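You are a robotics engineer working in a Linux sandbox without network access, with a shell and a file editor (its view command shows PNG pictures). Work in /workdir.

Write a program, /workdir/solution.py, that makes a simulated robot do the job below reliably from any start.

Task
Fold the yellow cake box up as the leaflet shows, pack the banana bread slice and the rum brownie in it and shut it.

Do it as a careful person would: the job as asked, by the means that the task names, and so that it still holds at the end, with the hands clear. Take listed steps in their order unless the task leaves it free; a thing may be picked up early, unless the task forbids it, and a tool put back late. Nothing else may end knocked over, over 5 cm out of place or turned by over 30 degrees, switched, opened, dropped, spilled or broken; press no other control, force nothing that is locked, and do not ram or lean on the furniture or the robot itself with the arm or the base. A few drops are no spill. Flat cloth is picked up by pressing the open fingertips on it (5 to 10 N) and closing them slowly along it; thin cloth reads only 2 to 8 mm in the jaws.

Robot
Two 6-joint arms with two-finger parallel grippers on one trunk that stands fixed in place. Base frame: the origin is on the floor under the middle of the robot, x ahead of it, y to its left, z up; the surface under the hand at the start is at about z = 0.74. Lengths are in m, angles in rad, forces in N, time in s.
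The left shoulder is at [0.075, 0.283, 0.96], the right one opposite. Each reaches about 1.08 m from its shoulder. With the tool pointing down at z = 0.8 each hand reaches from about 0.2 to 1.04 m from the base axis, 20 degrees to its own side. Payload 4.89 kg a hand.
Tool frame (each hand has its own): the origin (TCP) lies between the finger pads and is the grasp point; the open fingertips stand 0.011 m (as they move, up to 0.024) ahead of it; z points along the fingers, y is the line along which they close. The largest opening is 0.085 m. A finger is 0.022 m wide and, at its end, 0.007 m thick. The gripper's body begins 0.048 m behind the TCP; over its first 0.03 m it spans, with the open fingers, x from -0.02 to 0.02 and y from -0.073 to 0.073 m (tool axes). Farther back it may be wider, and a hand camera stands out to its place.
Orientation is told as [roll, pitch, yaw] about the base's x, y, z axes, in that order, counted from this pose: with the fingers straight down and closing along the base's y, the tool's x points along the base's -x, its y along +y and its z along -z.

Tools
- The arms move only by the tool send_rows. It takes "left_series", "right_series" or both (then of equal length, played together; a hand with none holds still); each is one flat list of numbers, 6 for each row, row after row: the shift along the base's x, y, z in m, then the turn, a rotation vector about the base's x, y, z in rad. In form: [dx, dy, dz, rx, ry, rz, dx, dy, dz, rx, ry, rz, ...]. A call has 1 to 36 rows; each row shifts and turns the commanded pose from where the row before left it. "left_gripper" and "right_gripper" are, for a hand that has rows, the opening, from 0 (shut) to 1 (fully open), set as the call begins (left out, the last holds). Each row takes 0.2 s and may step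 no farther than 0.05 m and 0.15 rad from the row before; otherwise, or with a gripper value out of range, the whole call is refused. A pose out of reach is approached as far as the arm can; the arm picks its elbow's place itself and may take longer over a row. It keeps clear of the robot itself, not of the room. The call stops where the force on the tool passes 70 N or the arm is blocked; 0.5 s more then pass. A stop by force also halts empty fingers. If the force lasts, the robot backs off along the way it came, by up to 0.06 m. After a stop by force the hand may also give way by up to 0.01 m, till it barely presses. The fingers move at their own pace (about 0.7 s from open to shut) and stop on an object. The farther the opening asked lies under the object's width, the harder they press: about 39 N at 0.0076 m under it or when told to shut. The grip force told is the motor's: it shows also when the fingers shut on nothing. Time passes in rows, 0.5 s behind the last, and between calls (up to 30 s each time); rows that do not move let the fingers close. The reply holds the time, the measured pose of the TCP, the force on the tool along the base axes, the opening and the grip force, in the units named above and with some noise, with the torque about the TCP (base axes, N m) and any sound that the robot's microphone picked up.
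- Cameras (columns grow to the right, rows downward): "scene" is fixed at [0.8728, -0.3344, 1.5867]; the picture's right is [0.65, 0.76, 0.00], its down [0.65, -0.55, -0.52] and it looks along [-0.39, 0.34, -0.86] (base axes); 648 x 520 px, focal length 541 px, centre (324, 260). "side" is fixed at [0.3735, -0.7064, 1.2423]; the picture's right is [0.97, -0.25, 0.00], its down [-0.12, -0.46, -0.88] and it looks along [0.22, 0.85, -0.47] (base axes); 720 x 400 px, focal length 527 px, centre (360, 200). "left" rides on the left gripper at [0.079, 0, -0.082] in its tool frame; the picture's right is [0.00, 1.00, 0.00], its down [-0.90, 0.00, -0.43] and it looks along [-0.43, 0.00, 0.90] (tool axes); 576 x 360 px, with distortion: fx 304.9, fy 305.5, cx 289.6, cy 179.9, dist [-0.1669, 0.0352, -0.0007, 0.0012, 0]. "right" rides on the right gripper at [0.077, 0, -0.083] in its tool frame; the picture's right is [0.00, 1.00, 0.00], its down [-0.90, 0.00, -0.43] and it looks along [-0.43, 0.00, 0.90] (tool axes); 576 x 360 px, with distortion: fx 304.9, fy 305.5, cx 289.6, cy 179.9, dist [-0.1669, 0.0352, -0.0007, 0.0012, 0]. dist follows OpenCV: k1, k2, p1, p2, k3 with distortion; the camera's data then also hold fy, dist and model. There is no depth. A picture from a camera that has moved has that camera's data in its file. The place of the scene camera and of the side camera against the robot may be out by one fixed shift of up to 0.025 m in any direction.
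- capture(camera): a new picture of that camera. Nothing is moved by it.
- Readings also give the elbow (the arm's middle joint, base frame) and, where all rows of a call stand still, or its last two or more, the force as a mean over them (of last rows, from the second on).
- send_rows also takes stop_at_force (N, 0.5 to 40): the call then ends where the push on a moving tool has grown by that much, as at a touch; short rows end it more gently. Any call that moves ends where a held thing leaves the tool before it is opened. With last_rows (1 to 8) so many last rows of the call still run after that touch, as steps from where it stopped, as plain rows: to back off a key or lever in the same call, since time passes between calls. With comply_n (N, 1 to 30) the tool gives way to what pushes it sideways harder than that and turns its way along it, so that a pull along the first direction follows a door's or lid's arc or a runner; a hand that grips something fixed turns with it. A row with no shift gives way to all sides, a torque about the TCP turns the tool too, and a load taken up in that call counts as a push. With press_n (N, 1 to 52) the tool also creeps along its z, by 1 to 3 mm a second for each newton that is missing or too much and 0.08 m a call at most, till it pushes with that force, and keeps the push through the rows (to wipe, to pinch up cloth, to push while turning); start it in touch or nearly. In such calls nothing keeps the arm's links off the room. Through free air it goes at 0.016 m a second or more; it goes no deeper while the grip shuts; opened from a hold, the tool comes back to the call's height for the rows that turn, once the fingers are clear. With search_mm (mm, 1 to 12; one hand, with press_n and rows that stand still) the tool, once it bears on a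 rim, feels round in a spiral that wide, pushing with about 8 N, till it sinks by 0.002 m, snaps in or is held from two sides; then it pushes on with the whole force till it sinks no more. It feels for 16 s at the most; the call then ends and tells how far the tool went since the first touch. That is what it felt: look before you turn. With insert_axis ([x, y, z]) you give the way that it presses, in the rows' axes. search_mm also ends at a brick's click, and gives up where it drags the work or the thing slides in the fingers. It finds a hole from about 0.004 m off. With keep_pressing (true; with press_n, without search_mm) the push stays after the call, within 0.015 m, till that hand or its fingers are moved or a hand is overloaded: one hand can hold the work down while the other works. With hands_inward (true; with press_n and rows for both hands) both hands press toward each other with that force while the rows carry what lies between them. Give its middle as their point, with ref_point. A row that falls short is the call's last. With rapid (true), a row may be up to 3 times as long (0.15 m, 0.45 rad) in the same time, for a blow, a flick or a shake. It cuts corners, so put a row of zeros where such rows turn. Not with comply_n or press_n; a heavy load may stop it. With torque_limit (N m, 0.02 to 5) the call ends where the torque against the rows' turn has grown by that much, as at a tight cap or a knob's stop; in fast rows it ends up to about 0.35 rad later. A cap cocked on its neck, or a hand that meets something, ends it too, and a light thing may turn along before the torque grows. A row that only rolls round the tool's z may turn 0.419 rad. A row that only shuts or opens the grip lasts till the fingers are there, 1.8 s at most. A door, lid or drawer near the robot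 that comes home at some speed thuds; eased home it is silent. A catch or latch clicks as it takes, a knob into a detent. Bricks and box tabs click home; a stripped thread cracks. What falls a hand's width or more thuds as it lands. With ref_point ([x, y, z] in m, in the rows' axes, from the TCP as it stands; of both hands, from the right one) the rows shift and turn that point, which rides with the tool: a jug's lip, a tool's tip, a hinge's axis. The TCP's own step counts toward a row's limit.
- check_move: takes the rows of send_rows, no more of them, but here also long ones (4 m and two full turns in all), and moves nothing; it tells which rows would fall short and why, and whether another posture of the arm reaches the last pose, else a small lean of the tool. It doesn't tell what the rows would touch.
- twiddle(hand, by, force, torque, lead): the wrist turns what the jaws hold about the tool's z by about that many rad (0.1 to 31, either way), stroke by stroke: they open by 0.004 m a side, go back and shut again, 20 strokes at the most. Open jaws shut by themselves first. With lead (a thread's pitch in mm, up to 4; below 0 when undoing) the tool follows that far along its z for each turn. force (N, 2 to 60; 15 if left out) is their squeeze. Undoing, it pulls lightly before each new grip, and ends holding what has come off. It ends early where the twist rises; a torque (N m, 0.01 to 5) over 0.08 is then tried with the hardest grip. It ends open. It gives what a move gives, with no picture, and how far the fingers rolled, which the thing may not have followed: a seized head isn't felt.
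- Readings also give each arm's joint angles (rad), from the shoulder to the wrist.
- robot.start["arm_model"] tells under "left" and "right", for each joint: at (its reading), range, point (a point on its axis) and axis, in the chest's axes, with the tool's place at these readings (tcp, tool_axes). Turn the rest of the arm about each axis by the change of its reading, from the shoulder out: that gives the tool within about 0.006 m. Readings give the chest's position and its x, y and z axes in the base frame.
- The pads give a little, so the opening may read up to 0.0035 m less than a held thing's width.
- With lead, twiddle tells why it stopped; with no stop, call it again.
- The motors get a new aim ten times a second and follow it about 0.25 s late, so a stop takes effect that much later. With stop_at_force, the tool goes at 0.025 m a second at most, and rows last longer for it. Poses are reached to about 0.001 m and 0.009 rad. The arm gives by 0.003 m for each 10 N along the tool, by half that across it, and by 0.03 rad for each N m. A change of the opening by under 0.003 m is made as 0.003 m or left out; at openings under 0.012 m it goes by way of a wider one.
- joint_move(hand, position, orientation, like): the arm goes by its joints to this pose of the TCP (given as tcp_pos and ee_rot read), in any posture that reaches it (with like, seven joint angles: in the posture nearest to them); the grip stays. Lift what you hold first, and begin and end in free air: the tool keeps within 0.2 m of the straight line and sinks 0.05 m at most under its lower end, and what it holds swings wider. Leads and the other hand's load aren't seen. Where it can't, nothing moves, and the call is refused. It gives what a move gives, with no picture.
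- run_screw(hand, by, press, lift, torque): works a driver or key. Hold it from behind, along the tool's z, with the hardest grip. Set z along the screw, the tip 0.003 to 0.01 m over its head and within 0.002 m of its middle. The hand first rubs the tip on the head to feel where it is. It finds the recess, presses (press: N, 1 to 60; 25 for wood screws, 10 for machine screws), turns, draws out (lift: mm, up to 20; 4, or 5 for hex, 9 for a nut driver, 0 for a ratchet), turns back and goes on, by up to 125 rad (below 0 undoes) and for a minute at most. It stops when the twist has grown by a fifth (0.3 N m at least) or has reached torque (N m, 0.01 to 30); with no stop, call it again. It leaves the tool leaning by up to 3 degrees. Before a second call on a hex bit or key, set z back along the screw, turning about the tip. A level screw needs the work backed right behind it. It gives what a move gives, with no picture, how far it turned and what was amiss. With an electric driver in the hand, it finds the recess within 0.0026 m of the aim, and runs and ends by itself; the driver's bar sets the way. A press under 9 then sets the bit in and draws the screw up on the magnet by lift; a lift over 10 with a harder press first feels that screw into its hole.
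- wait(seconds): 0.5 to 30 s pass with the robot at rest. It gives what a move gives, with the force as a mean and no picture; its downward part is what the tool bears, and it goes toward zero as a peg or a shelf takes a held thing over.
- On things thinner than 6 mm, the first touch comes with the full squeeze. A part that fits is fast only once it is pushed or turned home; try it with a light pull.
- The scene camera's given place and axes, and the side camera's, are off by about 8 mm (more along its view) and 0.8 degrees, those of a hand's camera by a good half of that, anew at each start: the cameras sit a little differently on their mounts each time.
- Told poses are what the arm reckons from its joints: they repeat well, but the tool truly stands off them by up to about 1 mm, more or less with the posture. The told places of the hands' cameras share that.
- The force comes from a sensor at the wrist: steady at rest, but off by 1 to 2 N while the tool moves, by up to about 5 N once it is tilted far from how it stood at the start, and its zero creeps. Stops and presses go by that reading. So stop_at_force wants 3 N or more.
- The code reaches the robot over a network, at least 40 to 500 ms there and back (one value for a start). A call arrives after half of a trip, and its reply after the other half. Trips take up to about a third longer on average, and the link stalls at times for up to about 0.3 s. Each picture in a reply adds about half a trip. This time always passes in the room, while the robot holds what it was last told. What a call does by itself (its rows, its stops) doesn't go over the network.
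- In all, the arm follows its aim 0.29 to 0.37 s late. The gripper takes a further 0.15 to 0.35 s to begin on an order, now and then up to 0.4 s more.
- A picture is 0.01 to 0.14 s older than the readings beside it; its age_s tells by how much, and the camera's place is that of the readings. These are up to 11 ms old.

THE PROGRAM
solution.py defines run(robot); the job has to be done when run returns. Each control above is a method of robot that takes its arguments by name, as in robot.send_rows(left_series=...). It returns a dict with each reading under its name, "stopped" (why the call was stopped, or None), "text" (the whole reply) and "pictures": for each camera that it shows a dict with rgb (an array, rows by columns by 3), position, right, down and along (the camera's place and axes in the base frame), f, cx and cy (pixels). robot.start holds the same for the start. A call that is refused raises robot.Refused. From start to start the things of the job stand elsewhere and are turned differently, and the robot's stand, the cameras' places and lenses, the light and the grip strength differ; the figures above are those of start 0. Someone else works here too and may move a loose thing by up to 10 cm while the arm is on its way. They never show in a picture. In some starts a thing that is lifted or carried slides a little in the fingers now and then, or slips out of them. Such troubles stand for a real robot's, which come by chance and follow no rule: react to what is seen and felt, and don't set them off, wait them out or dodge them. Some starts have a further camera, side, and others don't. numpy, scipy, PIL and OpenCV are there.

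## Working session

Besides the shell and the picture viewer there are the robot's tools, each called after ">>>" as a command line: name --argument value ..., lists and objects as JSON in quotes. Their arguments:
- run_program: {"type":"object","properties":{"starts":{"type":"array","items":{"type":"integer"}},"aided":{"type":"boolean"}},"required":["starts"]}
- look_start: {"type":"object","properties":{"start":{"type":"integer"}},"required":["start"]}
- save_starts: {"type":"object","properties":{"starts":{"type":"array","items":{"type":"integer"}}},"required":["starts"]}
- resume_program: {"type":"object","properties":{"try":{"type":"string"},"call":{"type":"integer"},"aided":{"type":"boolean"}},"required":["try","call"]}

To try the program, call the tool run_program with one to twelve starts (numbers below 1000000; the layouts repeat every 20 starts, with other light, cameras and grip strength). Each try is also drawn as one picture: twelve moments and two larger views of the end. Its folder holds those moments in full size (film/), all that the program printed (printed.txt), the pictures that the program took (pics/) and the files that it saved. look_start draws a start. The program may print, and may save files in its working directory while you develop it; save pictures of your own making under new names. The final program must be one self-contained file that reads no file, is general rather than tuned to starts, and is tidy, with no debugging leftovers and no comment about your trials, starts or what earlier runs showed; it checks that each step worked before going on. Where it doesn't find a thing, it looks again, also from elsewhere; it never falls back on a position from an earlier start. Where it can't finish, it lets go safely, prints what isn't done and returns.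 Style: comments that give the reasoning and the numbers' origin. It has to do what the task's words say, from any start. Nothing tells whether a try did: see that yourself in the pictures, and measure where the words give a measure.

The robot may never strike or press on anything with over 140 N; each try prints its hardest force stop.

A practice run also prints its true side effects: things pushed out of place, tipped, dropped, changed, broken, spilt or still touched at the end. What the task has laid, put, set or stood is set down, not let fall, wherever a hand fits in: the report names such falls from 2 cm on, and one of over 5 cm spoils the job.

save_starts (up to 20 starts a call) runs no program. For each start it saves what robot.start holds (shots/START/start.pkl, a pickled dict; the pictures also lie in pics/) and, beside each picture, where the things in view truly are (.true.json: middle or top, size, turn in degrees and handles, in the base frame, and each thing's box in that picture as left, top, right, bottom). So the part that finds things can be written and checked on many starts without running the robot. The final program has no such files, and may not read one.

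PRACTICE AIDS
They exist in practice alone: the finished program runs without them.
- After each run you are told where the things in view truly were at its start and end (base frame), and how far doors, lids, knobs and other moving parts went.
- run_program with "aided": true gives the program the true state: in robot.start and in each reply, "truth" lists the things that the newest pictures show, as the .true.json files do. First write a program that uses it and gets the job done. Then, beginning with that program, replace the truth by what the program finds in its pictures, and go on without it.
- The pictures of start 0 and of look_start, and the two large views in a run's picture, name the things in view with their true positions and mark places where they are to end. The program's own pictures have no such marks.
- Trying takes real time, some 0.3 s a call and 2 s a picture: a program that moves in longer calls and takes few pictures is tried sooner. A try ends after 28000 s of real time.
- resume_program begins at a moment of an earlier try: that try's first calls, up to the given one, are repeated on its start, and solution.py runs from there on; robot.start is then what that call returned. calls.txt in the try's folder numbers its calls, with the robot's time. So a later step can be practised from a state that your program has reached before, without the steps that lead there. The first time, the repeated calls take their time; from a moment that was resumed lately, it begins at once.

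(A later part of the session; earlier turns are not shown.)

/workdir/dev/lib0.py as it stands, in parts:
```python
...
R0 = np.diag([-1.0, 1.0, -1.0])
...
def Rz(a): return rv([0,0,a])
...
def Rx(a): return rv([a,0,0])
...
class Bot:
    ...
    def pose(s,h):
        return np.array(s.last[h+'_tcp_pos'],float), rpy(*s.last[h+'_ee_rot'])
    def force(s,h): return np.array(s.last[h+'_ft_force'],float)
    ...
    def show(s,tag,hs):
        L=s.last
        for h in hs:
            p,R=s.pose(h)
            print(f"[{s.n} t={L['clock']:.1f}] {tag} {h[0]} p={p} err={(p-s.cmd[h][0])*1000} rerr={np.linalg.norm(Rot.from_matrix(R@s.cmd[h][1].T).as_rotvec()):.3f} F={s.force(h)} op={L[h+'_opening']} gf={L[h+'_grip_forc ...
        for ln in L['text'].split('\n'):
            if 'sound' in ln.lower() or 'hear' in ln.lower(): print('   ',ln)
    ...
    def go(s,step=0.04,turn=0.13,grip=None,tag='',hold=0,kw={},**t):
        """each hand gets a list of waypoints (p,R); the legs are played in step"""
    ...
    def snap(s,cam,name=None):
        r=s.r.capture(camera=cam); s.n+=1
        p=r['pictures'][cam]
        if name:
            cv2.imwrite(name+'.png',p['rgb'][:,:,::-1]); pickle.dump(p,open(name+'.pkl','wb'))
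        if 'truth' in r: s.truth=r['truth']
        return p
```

```bash
cd /workdir; ls runs/002_start1 runs/002_start1/*/; cat runs/002_start1/calls.txt | cut -c1-200 | head -12; head -50 runs/002_start1/printed.txt | cut -c1-220
cat > mont.py <<'E'
import sys
from PIL import Image, ImageDraw
out,cols,scale=sys.argv[1],int(sys.argv[2]),float(sys.argv[3])
ims=[Image.open(f).convert('RGB') for f in sys.argv[4:]]
ims=[im.resize((int(im.width*scale),int(im.height*scale)),Image.LANCZOS) for im in ims]
w=max(i.width for i in ims);h=max(i.height for i in ims)
W=Image.new('RGB',(w*cols,h*((len(ims)+cols-1)//cols)))
for j,(im,f) in enumerate(zip(ims,sys.argv[4:])):
    ImageDraw.Draw(im).text((3,3),'/'.join(f.split('/')[-2:]),fill=(0,255,255))
    W.paste(im,((j%cols)*w,(j//cols)*h))
W.save(out)
E
R=runs/002_start1; python3 mont.py v/a.png 2 1.7 $R/leaf[1-4].png;  python3 mont.py v/b.png 2 1.7 $R/blank?.png; python3 mont.py v/c.png 3 1.1 $R/hand?.png
```

```text
runs/002_start1:
blank0.pkl
blank0.png
blank1.pkl
blank1.png
blank2.pkl
blank2.png
blank3.pkl
blank3.png
calls.txt
film
film.png
hand0.pkl
hand0.png
hand1.pkl
hand1.png
hand2.pkl
hand2.png
hand3.pkl
hand3.png
hand4.pkl
hand4.png
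hand5.pkl
hand5.png
leaf0.pkl
leaf0.png
leaf1.pkl
leaf1.png
leaf2.pkl
leaf2.png
leaf3.pkl
leaf3.png
leaf4.pkl
leaf4.png
pics
printed.txt
sc.pkl
sc.png
sd.pkl
sd.png
solution.py

runs/002_start1/film/:
00_0s.png
01_5s.png
02_11s.png
03_16s.png
04_23s.png
05_29s.png
06_29s.png
07_36s.png
08_43s.png
09_50s.png
10_56s.png
11_57s.png

runs/002_start1/pics/:
000_left.json
000_left.png
000_right.json
000_right.png
000_scene.json
000_scene.png
000_side.json
000_side.png
004_right.json
004_right.png
006_right.json
006_right.png
009_right.json
009_right.png
011_right.json
011_right.png
014_right.json
014_right.png
016_right.json
016_right.png
019_right.json
019_right.png
021_right.json
021_right.png
024_right.json
024_right.png
028_right.json
028_right.png
030_right.json
030_right.png
033_right.json
033_right.png
035_right.json
035_right.png
038_right.json
038_right.png
040_right.json
040_right.png
041_scene.json
041_scene.png
042_side.json
042_side.png
1 2.4 s send_rows
2 5.3 s send_rows
3 5.8 s capture
4 8.2 s send_rows
5 8.6 s capture
6 11.0 s send_rows
7 11.5 s capture
8 13.3 s send_rows
9 13.7 s capture
10 16.1 s send_rows
11 16.6 s capture
12 20.0 s send_rows
<class 'list'> [{'name': 'yellow cake box', 'centre': [0.363, -0.058, 0.741], 'size': [0.173, 0.143, 0.003], 'yaw': -79.0, 'tilt': 0, 'foot_top_z': [0.74, 0.743]}, {'name': 'banana bread slice', 'centre': [0.443, 0.198, 
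[1 t=2.4] park l p=[0.4498 0.3496 1.0497] err=[-0.2 -0.4 -0.3] rerr=0.003 F=[ 0.1 -0.4 -0.4] op=0.0851 gf=0.0 stop=None
[1 t=2.4] park r p=[ 0.4999 -0.2997  1.0499] err=[-0.1  0.3 -0.1] rerr=0.001 F=[-0.3  0.4  0.3] op=0.0851 gf=0.1 stop=None
clock: 2.4
left_tcp_pos: [0.4498, 0.3496, 1.0497]
left_ee_rot: [-0.003, -0.001, 0.0]
left_ft_force: [0.1, -0.4, -0.4]
left_wrist_torque: [0.07, 0.02, -0.02]
left_opening: 0.0851
left_grip_force: 0.0
left_joint angles: [-0.169, -0.265, 0.0, 2.037, 1.772, 1.567, -0.168]
left_elbow: [-0.049, 0.394, 1.3701]
right_tcp_pos: [0.4999, -0.2997, 1.0499]
right_ee_rot: [0.0, -0.001, 0.0]
right_ft_force: [-0.3, 0.4, 0.3]
right_wrist_torque: [-0.04, -0.05, -0.02]
right_opening: 0.0851
right_grip_force: 0.1
right_joint angles: [-0.031, -0.108, 0.0, 1.913, 1.808, 1.571, -0.031]
right_elbow: [0.0141, -0.412, 1.3832]
left joints allow a turn about the tool's z of: [2.793, -3.142]
right joints allow a turn about the tool's z of: [2.967, -2.967]
chest position: [-0.0002, -0.0002, 0.9603]
chest axes: [[1.0, 0.0, 0.0001], [0.0, 1.0, -0.0001], [-0.0001, 0.0001, 1.0]]
dict_keys(['stopped', 'text', 'clock', 'left_tcp_pos', 'left_ee_rot', 'left_ft_force', 'left_wrist_torque', 'left_opening', 'left_grip_force', 'left_joint angles', 'left_elbow', 'right_tcp_pos', 'right_ee_rot', 'right_ft
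[2 t=5.3] leaf r p=[ 0.6987 -0.0499  0.9927] err=[-0.8613  0.1    -0.1067] rerr=0.004 F=[-0.4 -0.7  0.8] op=0.0851 gf=0.0 stop=None
[4 t=8.2] leaf r p=[0.8296 0.0501 0.9866] err=[-0.0613  0.1    -0.9067] rerr=0.005 F=[-0.3  0.1  0.7] op=0.0851 gf=0.0 stop=None
[6 t=11.0] leaf r p=[ 0.8297 -0.15    0.9873] err=[ 0.0387  0.     -0.2067] rerr=0.004 F=[-0.3  0.3  0.7] op=0.0851 gf=0.1 stop=None
[8 t=13.3] leaf r p=[ 0.7844 -0.15    0.9219] err=[ 0.3387  0.     -0.0067] rerr=0.002 F=[-0.2  0.3  0.5] op=0.0851 gf=0.0 stop=None
[10 t=16.1] leaf r p=[0.7836 0.0499 0.9214] err=[-0.4613 -0.1    -0.5067] rerr=0.005 F=[0.  0.3 0.7] op=0.0851 gf=0.2 stop=None
[12 t=20.0] blank r p=[ 0.4444 -0.042   1.0323] err=[-0.8339  0.0154 -0.6381] rerr=0.009 F=[ 0.1  0.2 -0.3] op=0.0851 gf=0.0 stop=None
[14 t=23.2] blank r p=[ 0.3076 -0.0686  0.8322] err=[-0.2061  0.1286 -0.7381] rerr=0.003 F=[ 0.6  0.  -0.3] op=0.0851 gf=0.1 stop=None
[16 t=25.9] blank r p=[ 0.445  -0.0417  0.8317] err=[-0.2339  0.3154 -1.2381] rerr=0.004 F=[ 0.3  0.  -1. ] op=0.0851 gf=0.1 stop=None
[18 t=28.6] blank r p=[ 0.5922 -0.0127  0.832 ] err=[-0.2779  0.694  -0.9381] rerr=0.004 F=[ 0.3  0.1 -0.9] op=0.0851 gf=0.1 stop=None
[20 t=32.0]  r p=[ 0.4495 -0.1994  0.9989] err=[-0.5  0.6 -1.1] rerr=0.004 F=[-0.4  0.4  0.5] op=0.0851 gf=0.1 stop=None
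[21 t=36.2]  r p=[0.4509 0.0091 1.0638] err=[0.9    1.0361 0.0334] rerr=0.003 F=[-0.6 -1.7 -3.9] op=0.0851 gf=0.0 stop=None
[21 t=36.2]  l p=[0.4497 0.1501 1.0004] err=[-0.3  0.1  0.4] rerr=0.003 F=[-0.1  0.3 -0.1] op=0.0851 gf=0.2 stop=None
[23 t=40.6]  l p=[0.4497 0.1502 1.0006] err=[-0.3  0.2  0.6] rerr=0.004 F=[ 0.2  0.  -0.3] op=0.0851 gf=0.0 stop=None
[25 t=42.9]  l p=[0.45   0.0999 1.0007] err=[ 0.  -0.1  0.7] rerr=0.003 F=[0.2 0.1 0.2] op=0.0851 gf=0.2 stop=None
[27 t=46.4]  l p=[0.45   0.1002 1.0007] err=[0.  0.2 0.7] rerr=0.004 F=[0.  0.3 0. ] op=0.0428 gf=0.2 stop=None
[29 t=49.9]  l p=[0.45   0.1001 1.0007] err=[0.  0.1 0.7] rerr=0.004 F=[0.2 0.3 0.1] op=0.0 gf=21.5 stop=None
[31 t=54.4]  l p=[0.45   0.1    1.0009] err=[0.  0.  0.9] rerr=0.002 F=[-0.1  0.4  0. ] op=0.0 gf=21.2 stop=None
[{'name': 'yellow cake box', 'centre': [0.363, -0.058, 0.741], 'size': [0.173, 0.143, 0.003], 'yaw': -79.0, 'tilt': 0, 'foot_top_z': [0.74, 0.743]}, {'name': 'banana bread slice', 'centre': [0.443, 0.198, 0.757], 'size':
```

View /workdir/v/a.png

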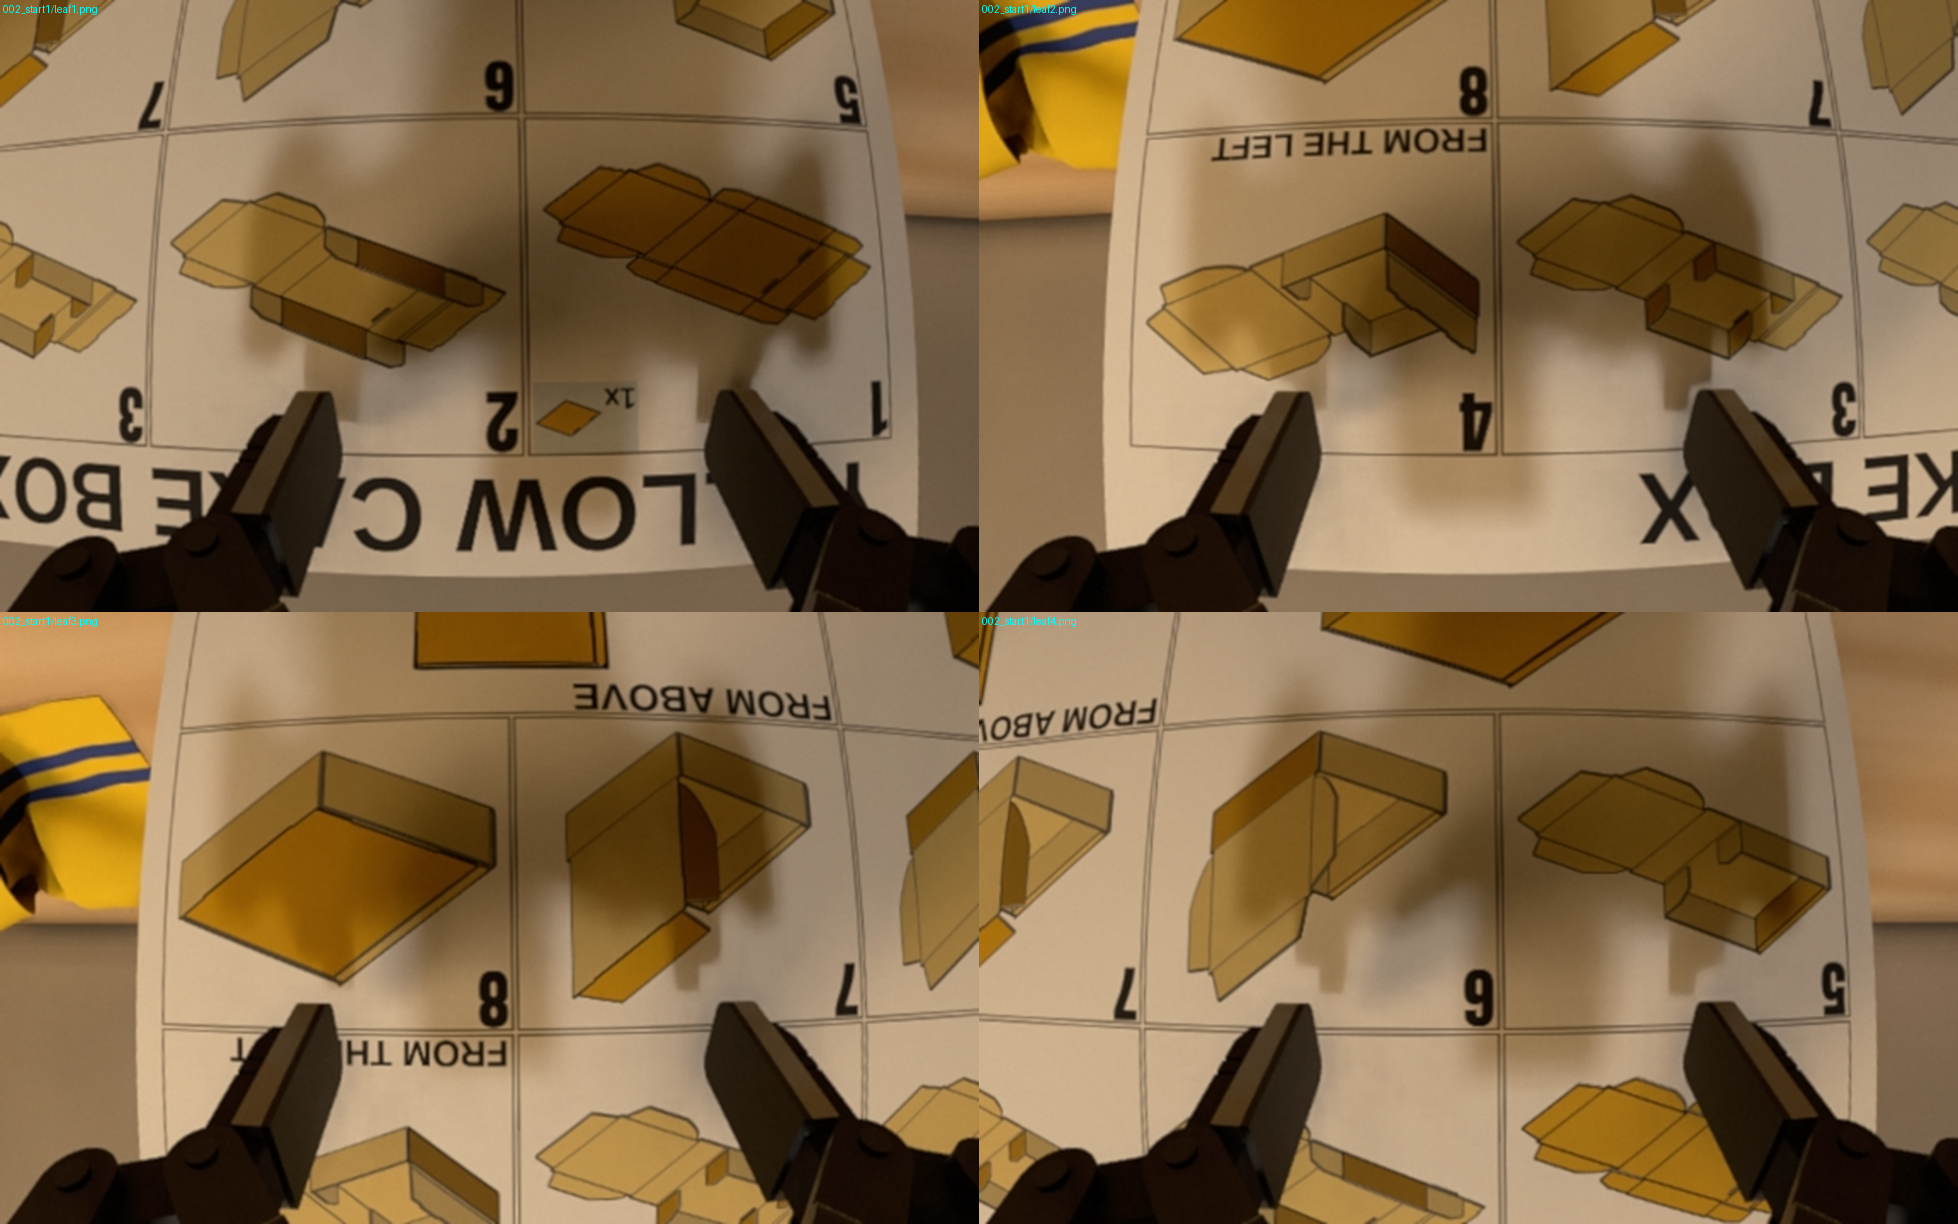

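View /workdir/v/b.png

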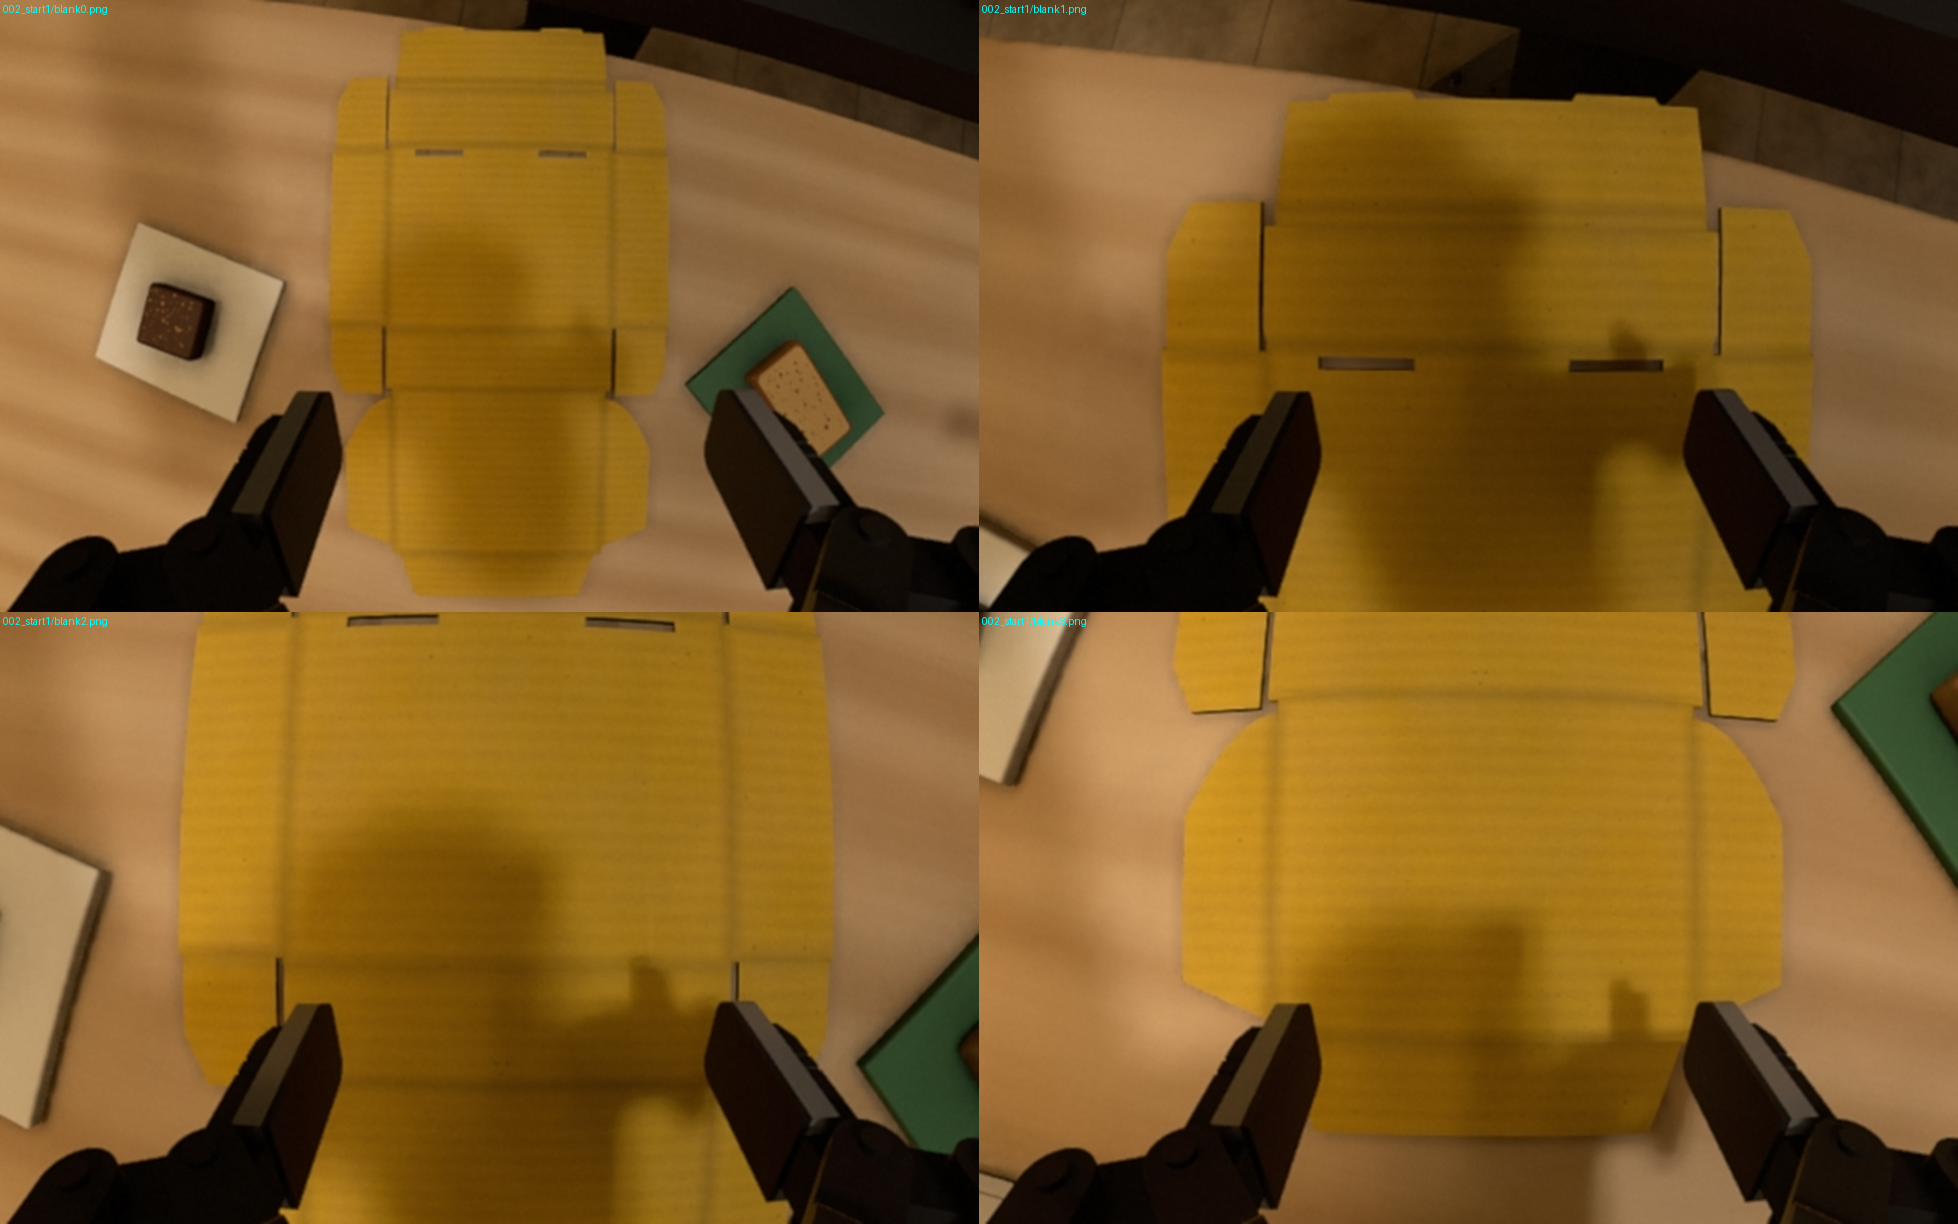

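View /workdir/v/c.png

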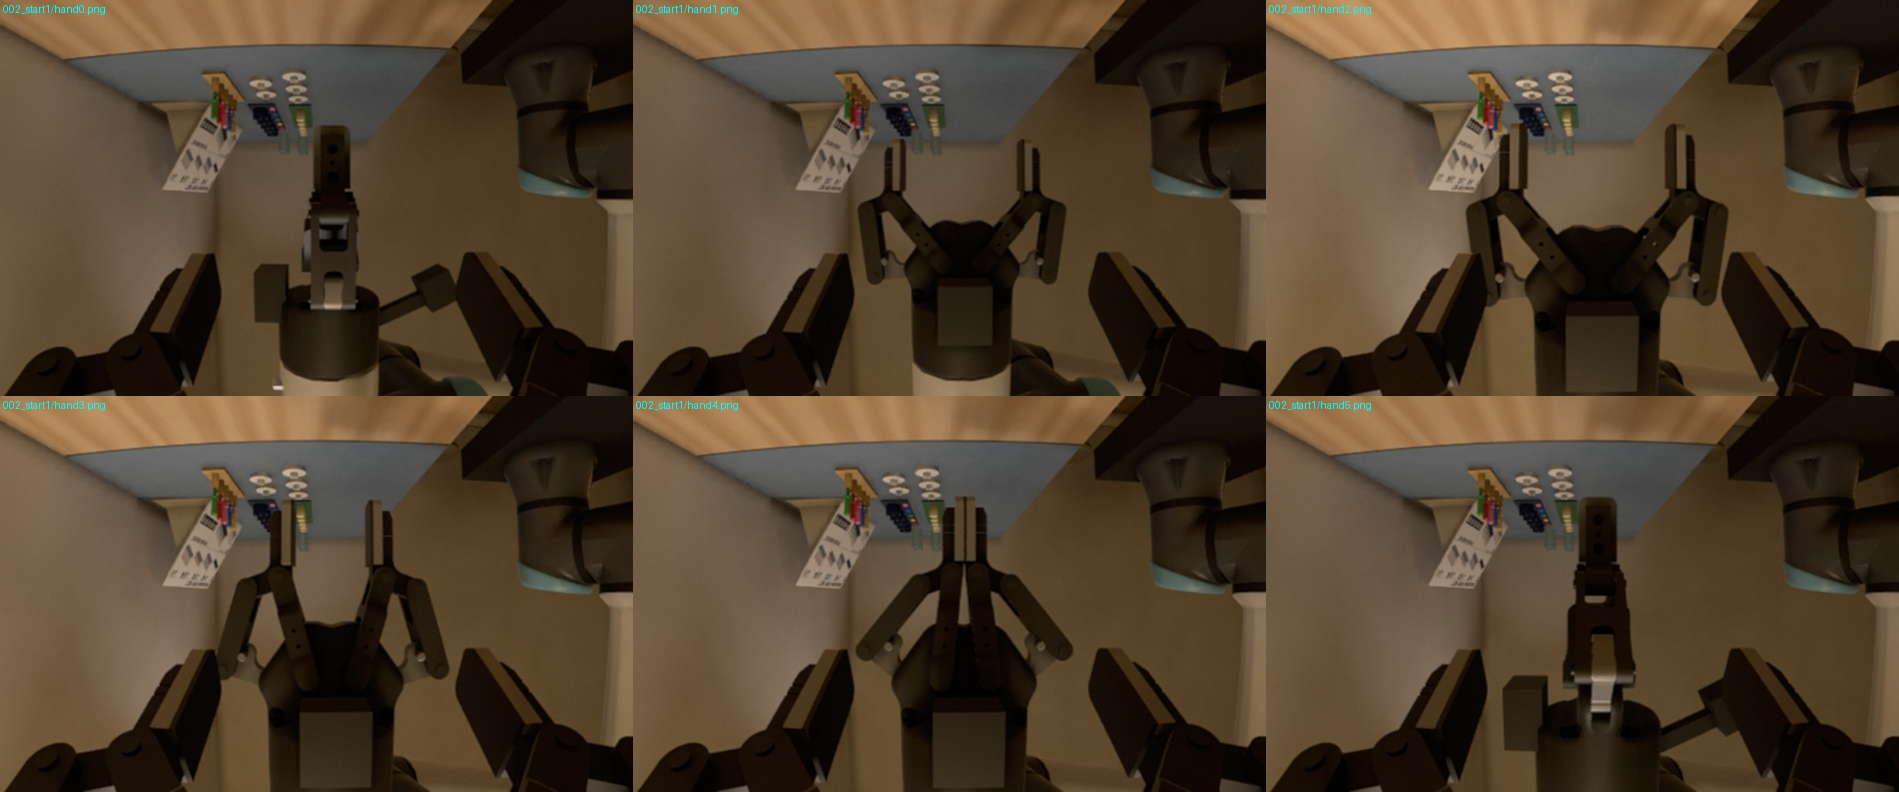

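```bash
cd /workdir; cat > rect.py <<'E'
import numpy as np, cv2, pickle
def project(p,P):
    d=np.asarray(P,float)-p['position']
    z=d@p['along']; x=d@p['right']/z; y=d@p['down']/z
    if 'dist' in p:
        k1,k2,p1,p2,k3=p['dist']; r2=x*x+y*y; g=1+k1*r2+k2*r2*r2+k3*r2**3
        x,y=x*g+2*p1*x*y+p2*(r2+2*x*x), y*g+p1*(r2+2*y*y)+2*p2*x*y
    return np.stack([p['f']*x+p['cx'],p.get('fy',p['f'])*y+p['cy']],-1)
def rect(p,c,a,xr,yr,res,z):
    u=np.arange(xr[0],xr[1],res); v=np.arange(yr[1],yr[0],-res)
    U,V=np.meshgrid(u,v)
    P=np.stack([c[0]+U*np.cos(a)-V*np.sin(a),c[1]+U*np.sin(a)+V*np.cos(a),np.full(U.shape,z)],-1)
    m=project(p,P).astype(np.float32)
    return cv2.remap(p['rgb'],m[...,0]-0.5,m[...,1]-0.5,cv2.INTER_CUBIC)
if __name__=='__main__':
    res=0.00025; xr=(-0.18,0.30); yr=(-0.145,0.145)
    ims=[rect(pickle.load(open(f'runs/002_start1/blank{k}.pkl','rb')),[0.363,-0.058],np.radians(10.6),xr,yr,res,0.743) for k in range(4)]
    X=lambda x:int(round((x-xr[0])/res)); Y=lambda y:int(round((yr[1]-y)/res))
    im=ims[1].copy(); im[:,X(-0.045):]=ims[2][:,X(-0.045):]; im[:,X(0.085):]=ims[3][:,X(0.085):]; im[:,X(0.215):]=ims[0][:,X(0.215):]
    im=np.clip(im*1.4,0,255).astype(np.uint8)
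    for x in np.arange(-0.18,0.3,0.02):
        for y in np.arange(-0.14,0.15,0.02): cv2.circle(im,(X(x),Y(y)),1,(0,0,255),-1)
        cv2.putText(im,f'{x*1000:.0f}',(X(x)-10,12),0,0.45,(0,0,255))
    for y in np.arange(-0.14,0.15,0.02): cv2.putText(im,f'{y*1000:.0f}',(2,Y(y)),0,0.45,(0,0,255))
    cv2.imwrite('v/a.png',im[:,:,::-1])
E
python3 rect.py
```

```text
(no output)
```

View /workdir/v/a.png

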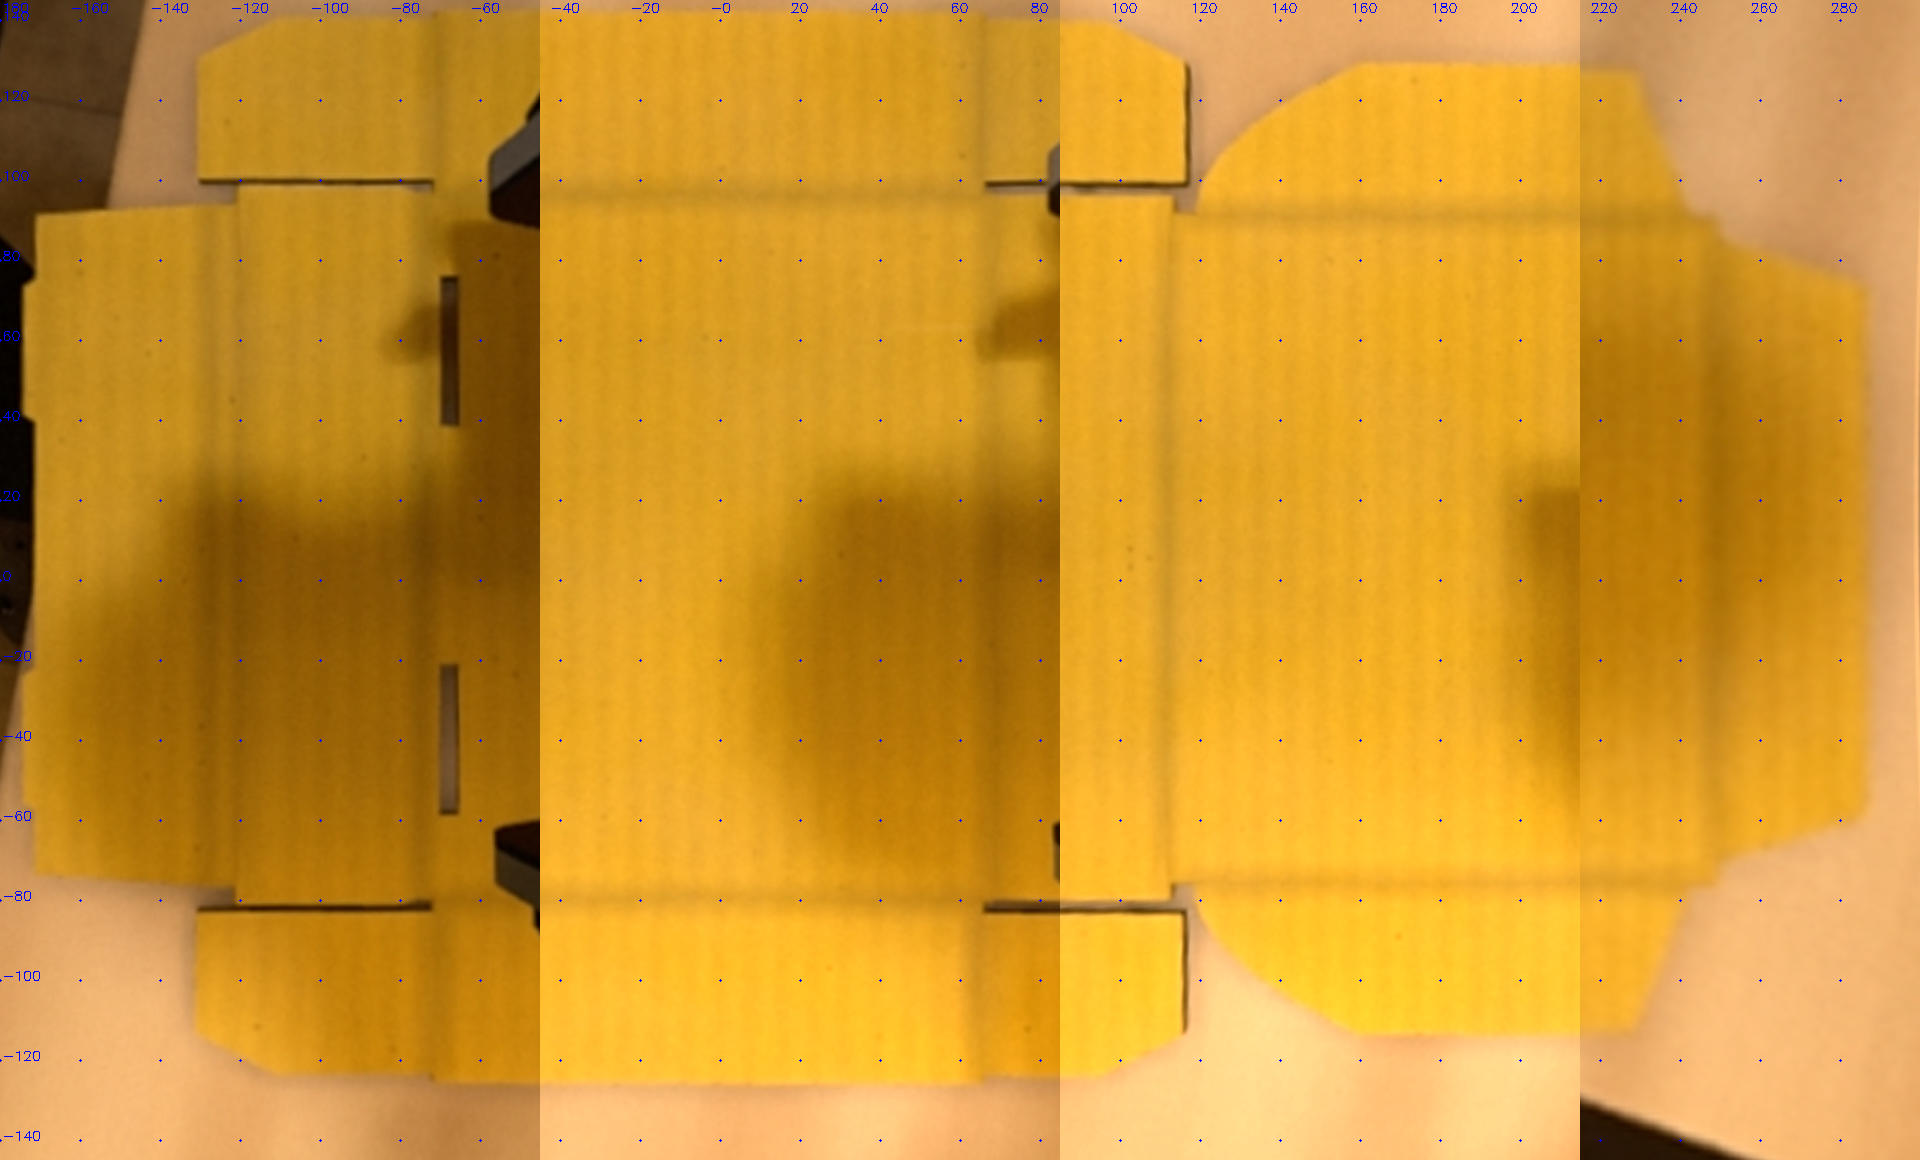

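```bash
cd /workdir; grep dict_keys runs/002_start1/printed.txt; ls runs; cat >> dev/lib0.py <<'E'
    # ---- practice helpers
    def tr(s,name):
        for t in s.truth:
            if t['name']==name: return t
    def angles(s,src=None):
        T=s.truth if src is None else src
        o=[]
        for t in T:
            if 'now' in t: o.append(''.join(w[0] for w in t['name'].split()[3:]).upper()+('d' if t['name'].endswith(' lid') else '')+f"={t['now']:.0f}")
            if t['name']=='yellow cake box': o.append(f"box={t['centre']},{t['yaw']},{t['tilt']}")
        print('      ',' '.join(sorted(o)))
    def frame(s,T):
        b=[t for t in T if t['name']=='yellow cake box'][0]
        a=np.radians(b['yaw']+90); c=np.array(b['centre'],float)
        loc={'right back ear':(.0937,-.1088),'left back ear':(.0937,.1088),'right lid wing':(.1861,-.099),'left lid wing':(.1861,.099),'lid':(.1834,0),'lid flap':(.2677,0),'left side':(0,.1092),'right side':(0,-.1092),'back wall':(.0944,0),'front wall':(-.0943,0)}
        A=[(0,0)];Bq=[c[:2]]
        for t in T:
            n=t['name'][16:]
            if n in loc and abs(t['now'])<0.6 and abs(t['centre'][2]-0.741)<0.0015: A.append(loc[n]); Bq.append(t['centre'][:2])
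        A=np.array(A);Bq=np.array(Bq)
        if len(A)>3:
            za=A@[1,1j]; zb=Bq@[1,1j]; a=np.angle(np.sum((zb-zb.mean())*np.conj(za-za.mean()))); t=zb.mean()-np.exp(1j*a)*za.mean(); c=np.array([t.real,t.imag,0])
        s.c=np.array([c[0],c[1],0.74]); s.B=Rz(a); s.a=a
        print('frame',s.c,np.degrees(a))
    def T(s,tip,R,off=(0,0,0.024)):
        """pose with tool point off at box point tip; R in box axes"""
        Q=s.B@R
        return s.c+s.B@np.array(tip,float)-Q@np.array(off,float),Q
    def tip(s,h,off=(0,0,0.024)):
        p,R=s.pose(h); return s.B.T@(p+R@np.array(off,float)-s.c)
D=np.radians
E
cat > dev/e2.py <<'E'
def run(robot):
    b=Bot(robot); b.truth=robot.start['truth']; b.frame(b.truth)
    RL=Rx(D(-25))@R0   # leaning to the left
    RR=Rz(D(-90))@R0   # camera toward +y? see below
    RR=Rz(D(90))@R0    # tool x -> -y : camera outside, looking at the box
    b.go(left=b.T([0,0.03,0.12],RL),right=b.T([0,-0.145,0.12],RR),grip={'left':0,'right':0},tag='over')
    b.go(left=b.T([0,0.03,0.015],RL),right=b.T([0,-0.150,0.012],RR),tag='near')
    b.go(left=b.T([0,0.03,-0.005],RL),kw=dict(stop_at_force=6),step=0.002,tag='hold'); print(b.tip('left'))
    b.go(right=b.T([0,-0.150,-0.005],RR),kw=dict(stop_at_force=4),step=0.002,tag='table'); print(b.tip('right'))
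    b.last=robot.wait(seconds=0.5); b.show('wait',H); print(b.last['text'])
    z=b.tip('right')[2]+0.0012
    b.go(right=b.T([0,-0.150,z],RR),hold=2,tag='up'); print(b.tip('right'))
    b.snap('right','a0'); b.snap('side','s0'); b.angles()
    b.go(right=b.T([0,-0.135,z],RR),kw=dict(stop_at_force=4),step=0.001,tag='edge'); print(b.tip('right'))
    b.last=robot.wait(seconds=0.5); b.show('wait',H)
    y=b.tip('right')[1]
    for k,(dy,dz) in enumerate([(0.001,0.004),(0.002,0.008),(0.004,0.015),(0.012,0.02),(0.03,0.022),(0.042,0.025)]):
        b.go(right=b.T([0,y+dy,z+dz],RR),step=0.002,hold=2,tag='lift'); print(b.tip('right'),b.force('left')); b.angles(b.last['truth'])
        if k in(1,3,5): b.snap('right',f'a{k}'); b.snap('side',f's{k}'); b.angles()
    b.go(right=b.T([0,y,z+0.03],RR),step=0.005,hold=2,tag='back'); b.angles(b.last['truth'])
    b.snap('side','s6'); b.angles()
    b.last=robot.wait(seconds=5); b.angles(b.last['truth'])
    b.last=robot.wait(seconds=20); b.angles(b.last['truth'])
E
cat dev/lib0.py dev/e2.py > solution.py
```

```text
dict_keys(['stopped', 'text', 'clock', 'left_tcp_pos', 'left_ee_rot', 'left_ft_force', 'left_wrist_torque', 'left_opening', 'left_grip_force', 'left_joint angles', 'left_elbow', 'right_tcp_pos', 'right_ee_rot', 'right_ft_force', 'right_wrist_torque', 'right_opening', 'right_grip_force', 'right_joint angles', 'right_elbow', "left joints allow a turn about the tool's z of", "right joints allow a turn about the tool's z of", 'chest position', 'chest axes', 'truth', 'pictures']) dict_keys([])
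002_start1
```

>>> run_program --starts '[0]' --aided true

```text
start 0: the program ran to its end; ended at 60 s after 26 calls; force stops 0; side effects: cake box is still touched; picture: runs/003_start0/film.png
truly, at the start (base frame, m): yellow cake box middle [0.49, 0.001, 0.741], turned -91.0 degrees; banana bread slice middle [0.57, 0.23, 0.757], turned 39.0 degrees; yellow cake box inside top [0.491, 0.001, 0.743], turned -91.0 degrees; rum brownie middle [0.587, -0.26, 0.758], turned -175.0 degrees; white cake board middle [0.587, -0.26, 0.744], turned -179.0 degrees; yellow cake box right side middle [0.488, -0.108, 0.741], turned to 0.0 degrees (shut 90.0, open 0.0); green cake board middle [0.57, 0.23, 0.744], turned 43.0 degrees; yellow cake box right back ear middle [0.582, -0.109, 0.741], turned to 0.0 degrees (shut 90.0, open 0.0); yellow cake box right front ear middle [0.392, -0.106, 0.741], turned to -0.0 degrees (shut 90.0, open 0.0); yellow cake box right lid wing middle [0.674, -0.1, 0.741], turned to 0.0 degrees (shut 90.0, open 0.0); green pop stick middle [0.798, 0.66, 0.8], turned -90.0 degrees; yellow cake box left lid wing middle [0.677, 0.098, 0.741], turned to 0.0 degrees (shut 90.0, open 0.0); yellow cake box left back ear middle [0.585, 0.109, 0.741], turned to 0.0 degrees (shut 90.0, open 0.0); yellow cake box back wall middle [0.584, 0.0, 0.741], turned to -0.0 degrees (shut 90.0, open 0.0); yellow cake box front wall middle [0.395, 0.002, 0.741], turned to -0.0 degrees (shut 90.0, open 0.0); yellow cake box wall top middle [0.369, 0.003, 0.741], turned to -0.0 degrees (shut 90.0, open 0.0)
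truly, at the end (base frame, m): yellow cake box middle [0.49, 0.008, 0.742], turned -91.0 degrees; banana bread slice middle [0.57, 0.23, 0.757], turned 39.0 degrees; yellow cake box inside top [0.492, 0.008, 0.743], turned -91.0 degrees; rum brownie middle [0.587, -0.26, 0.758], turned -175.0 degrees; yellow cake box right side middle [0.488, -0.101, 0.742], turned to 0.5 degrees (shut 90.0, open 0.0); yellow cake box left side middle [0.493, 0.118, 0.742], turned to 0.0 degrees (shut 90.0, open 0.0); yellow cake box front wall middle [0.396, 0.01, 0.742], turned to 0.0 degrees (shut 90.0, open 0.0); yellow cake box back wall middle [0.585, 0.006, 0.741], turned to -0.0 degrees (shut 90.0, open 0.0); yellow cake box right back ear middle [0.582, -0.102, 0.742], turned to 0.0 degrees (shut 90.0, open 0.0); yellow cake box right front ear middle [0.392, -0.099, 0.742], turned to 0.0 degrees (shut 90.0, open 0.0); yellow cake box left back ear middle [0.586, 0.115, 0.742], turned to 0.0 degrees (shut 90.0, open 0.0); yellow cake box left front ear middle [0.396, 0.119, 0.742], turned to 0.0 degrees (shut 90.0, open 0.0); yellow cake box wall top middle [0.37, 0.011, 0.742], turned to -0.0 degrees (shut 90.0, open 0.0); yellow cake box inner wall middle [0.345, 0.011, 0.742], turned to -0.0 degrees (shut 90.0, open 0.0); white cake board middle [0.587, -0.26, 0.744], turned -179.0 degrees; yellow cake box lid middle [0.674, 0.005, 0.741], turned to 0.0 degrees (shut 90.0, open 0.0)
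truly, parts that move: yellow cake box right side turns from 90 (shut) to 0 (open) degrees: 0 at the start, 0 to 0.5 on the way, 0.5 at the end; yellow cake box right back ear turns from 90 (shut) to 0 (open) degrees: 0 at the start, 0 to 0 on the way, 0 at the end; yellow cake box right front ear turns from 90 (shut) to 0 (open) degrees: -0 at the start, -0 to -0 on the way, 0 at the end; yellow cake box right lid wing turns from 90 (shut) to 0 (open) degrees: 0 at the start, 0 to 0 on the way, 0 at the end; yellow cake box left lid wing turns from 90 (shut) to 0 (open) degrees: 0 at the start, 0 to 0 on the way, 0 at the end; yellow cake box left back ear turns from 90 (shut) to 0 (open) degrees: 0 at the start, 0 to 0 on the way, 0 at the end; yellow cake box back wall turns from 90 (shut) to 0 (open) degrees: -0 at the start, -0 to -0 on the way, -0 at the end; yellow cake box front wall turns from 90 (shut) to 0 (open) degrees: -0 at the start, -0 to -0 on the way, 0 at the end
r p=[ 0.4875 -0.1331  0.7692] err=[-0.407  0.105  0.1  ] rerr=0.002 F=[-0.6  0.4 -0.6] op=0.0 gf=31.7 stop=None
[-0.0005 -0.1343  0.0052] [ 0.2 -0.2  1.4]
       BW=-0 FW=0 IW=-0 LBE=0 LFE=0 LS=0 Ld=0 RBE=0 RFE=0 RS=0 WT=-0 box=[0.49, 0.008, 0.742],-91.0,0
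[10 t=20.2] lift r p=[ 0.4882 -0.1321  0.7729] err=[ 0.2804  0.105  -0.2   ] rerr=0.002 F=[ 0.4 -0.1 -0.4] op=0.0 gf=31.3 stop=None
[ 0.0002 -0.1333  0.0089] [ 0.1 -0.3  1.4]
       BW=-0 FW=0 IW=-0 LBE=0 LFE=0 LS=0 Ld=0 RBE=0 RFE=0 RS=0 WT=-0 box=[0.49, 0.008, 0.742],-91.0,0
       BW=-0 FW=0 IW=-0 LBE=0 LFE=0 LS=0 Ld=0 RBE=0 RFE=0 RS=0 WT=-0 box=[0.49, 0.008, 0.742],-91.0,0
[13 t=22.4] lift r p=[ 0.4877 -0.1308  0.7797] err=[-0.2446 -0.5948 -0.4   ] rerr=0.002 F=[-0.8  0.9 -0.8] op=0.0 gf=31.2 stop=None
[-0.0003 -0.132   0.0157] [ 0.  -0.2  1.1]
       BW=-0 FW=0 IW=-0 LBE=0 LFE=0 LS=0 Ld=0 RBE=0 RFE=0 RS=0 WT=-0 box=[0.49, 0.008, 0.742],-91.0,0
[14 t=24.5] lift r p=[ 0.4876 -0.1222  0.7853] err=[-0.4447  0.0058  0.2   ] rerr=0.002 F=[-0.1 -0.3 -1. ] op=0.0 gf=30.9 stop=None
[-0.0005 -0.1234  0.0213] [ 0.4 -0.3  1.3]
       BW=-0 FW=0 IW=-0 LBE=0 LFE=0 LS=0 Ld=0 RBE=0 RFE=0 RS=0 WT=-0 box=[0.49, 0.008, 0.742],-91.0,0
       BW=-0 FW=0 IW=-0 LBE=0 LFE=0 LS=0 Ld=0 RBE=0 RFE=0 RS=0 WT=-0 box=[0.49, 0.008, 0.742],-91.0,0
[17 t=28.0] lift r p=[ 0.4879 -0.1047  0.787 ] err=[-0.37   -0.4928 -0.1   ] rerr=0.002 F=[-0.3 -0.2 -0.2] op=0.0 gf=31.1 stop=None
[-0.0004 -0.1059  0.023 ] [ 0.6 -0.2  1.4]
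       BW=-0 FW=0 IW=-0 LBE=0 LFE=0 LS=0 Ld=0 RBE=0 RFE=0 RS=0 WT=-0 box=[0.49, 0.008, 0.742],-91.0,0
[18 t=30.5] lift r p=[ 0.4873 -0.0922  0.7897] err=[-1.1202  0.0082 -0.4   ] rerr=0.002 F=[-1.  -0.8 -0.9] op=0.0 gf=31.4 stop=None
[-0.0012 -0.0934  0.0257] [ 0.  -0.1  1.1]
       BW=-0 FW=0 IW=-0 LBE=0 LFE=0 LS=0 Ld=0 RBE=0 RFE=0 RLW=0 RS=0 WT=-0 box=[0.49, 0.008, 0.742],-91.0,0
       BW=-0 FW=0 IW=-0 LBE=0 LFE=0 LS=0 Ld=0 RBE=0 RFE=0 RLW=0 RS=0 WT=-0 box=[0.49, 0.008, 0.742],-91.0,0
[21 t=33.8] back r p=[ 0.4863 -0.1348  0.7953] err=[-1.5945 -0.5951  0.2   ] rerr=0.002 F=[-0.2  0.8  0.3] op=0.0 gf=31.1 stop=None
       BW=-0 FW=0 IW=-0 LBE=0 LFE=0 LS=0 Ld=0 RBE=0 RFE=0 RS=0 WT=-0 box=[0.49, 0.008, 0.742],-91.0,0
       BW=-0 FW=0 IW=-0 LBE=0 LFE=0 LS=0 Ld=0 RBE=0 RFE=0 RS=0 WT=-0 box=[0.49, 0.008, 0.742],-91.0,0
       BW=-0 FW=0 IW=-0 LBE=0 LFE=0 LS=0 Ld=0 RBE=0 RFE=0 RS=0 WT=-0 box=[0.49, 0.008, 0.742],-91.0,0
       BW=-0 FW=0 IW=-0 LBE=0 LFE=0 LS=0 Ld=0 RBE=0 RFE=0 RS=0 WT=-0 box=[0.49, 0.008, 0.742],-91.0,0
```

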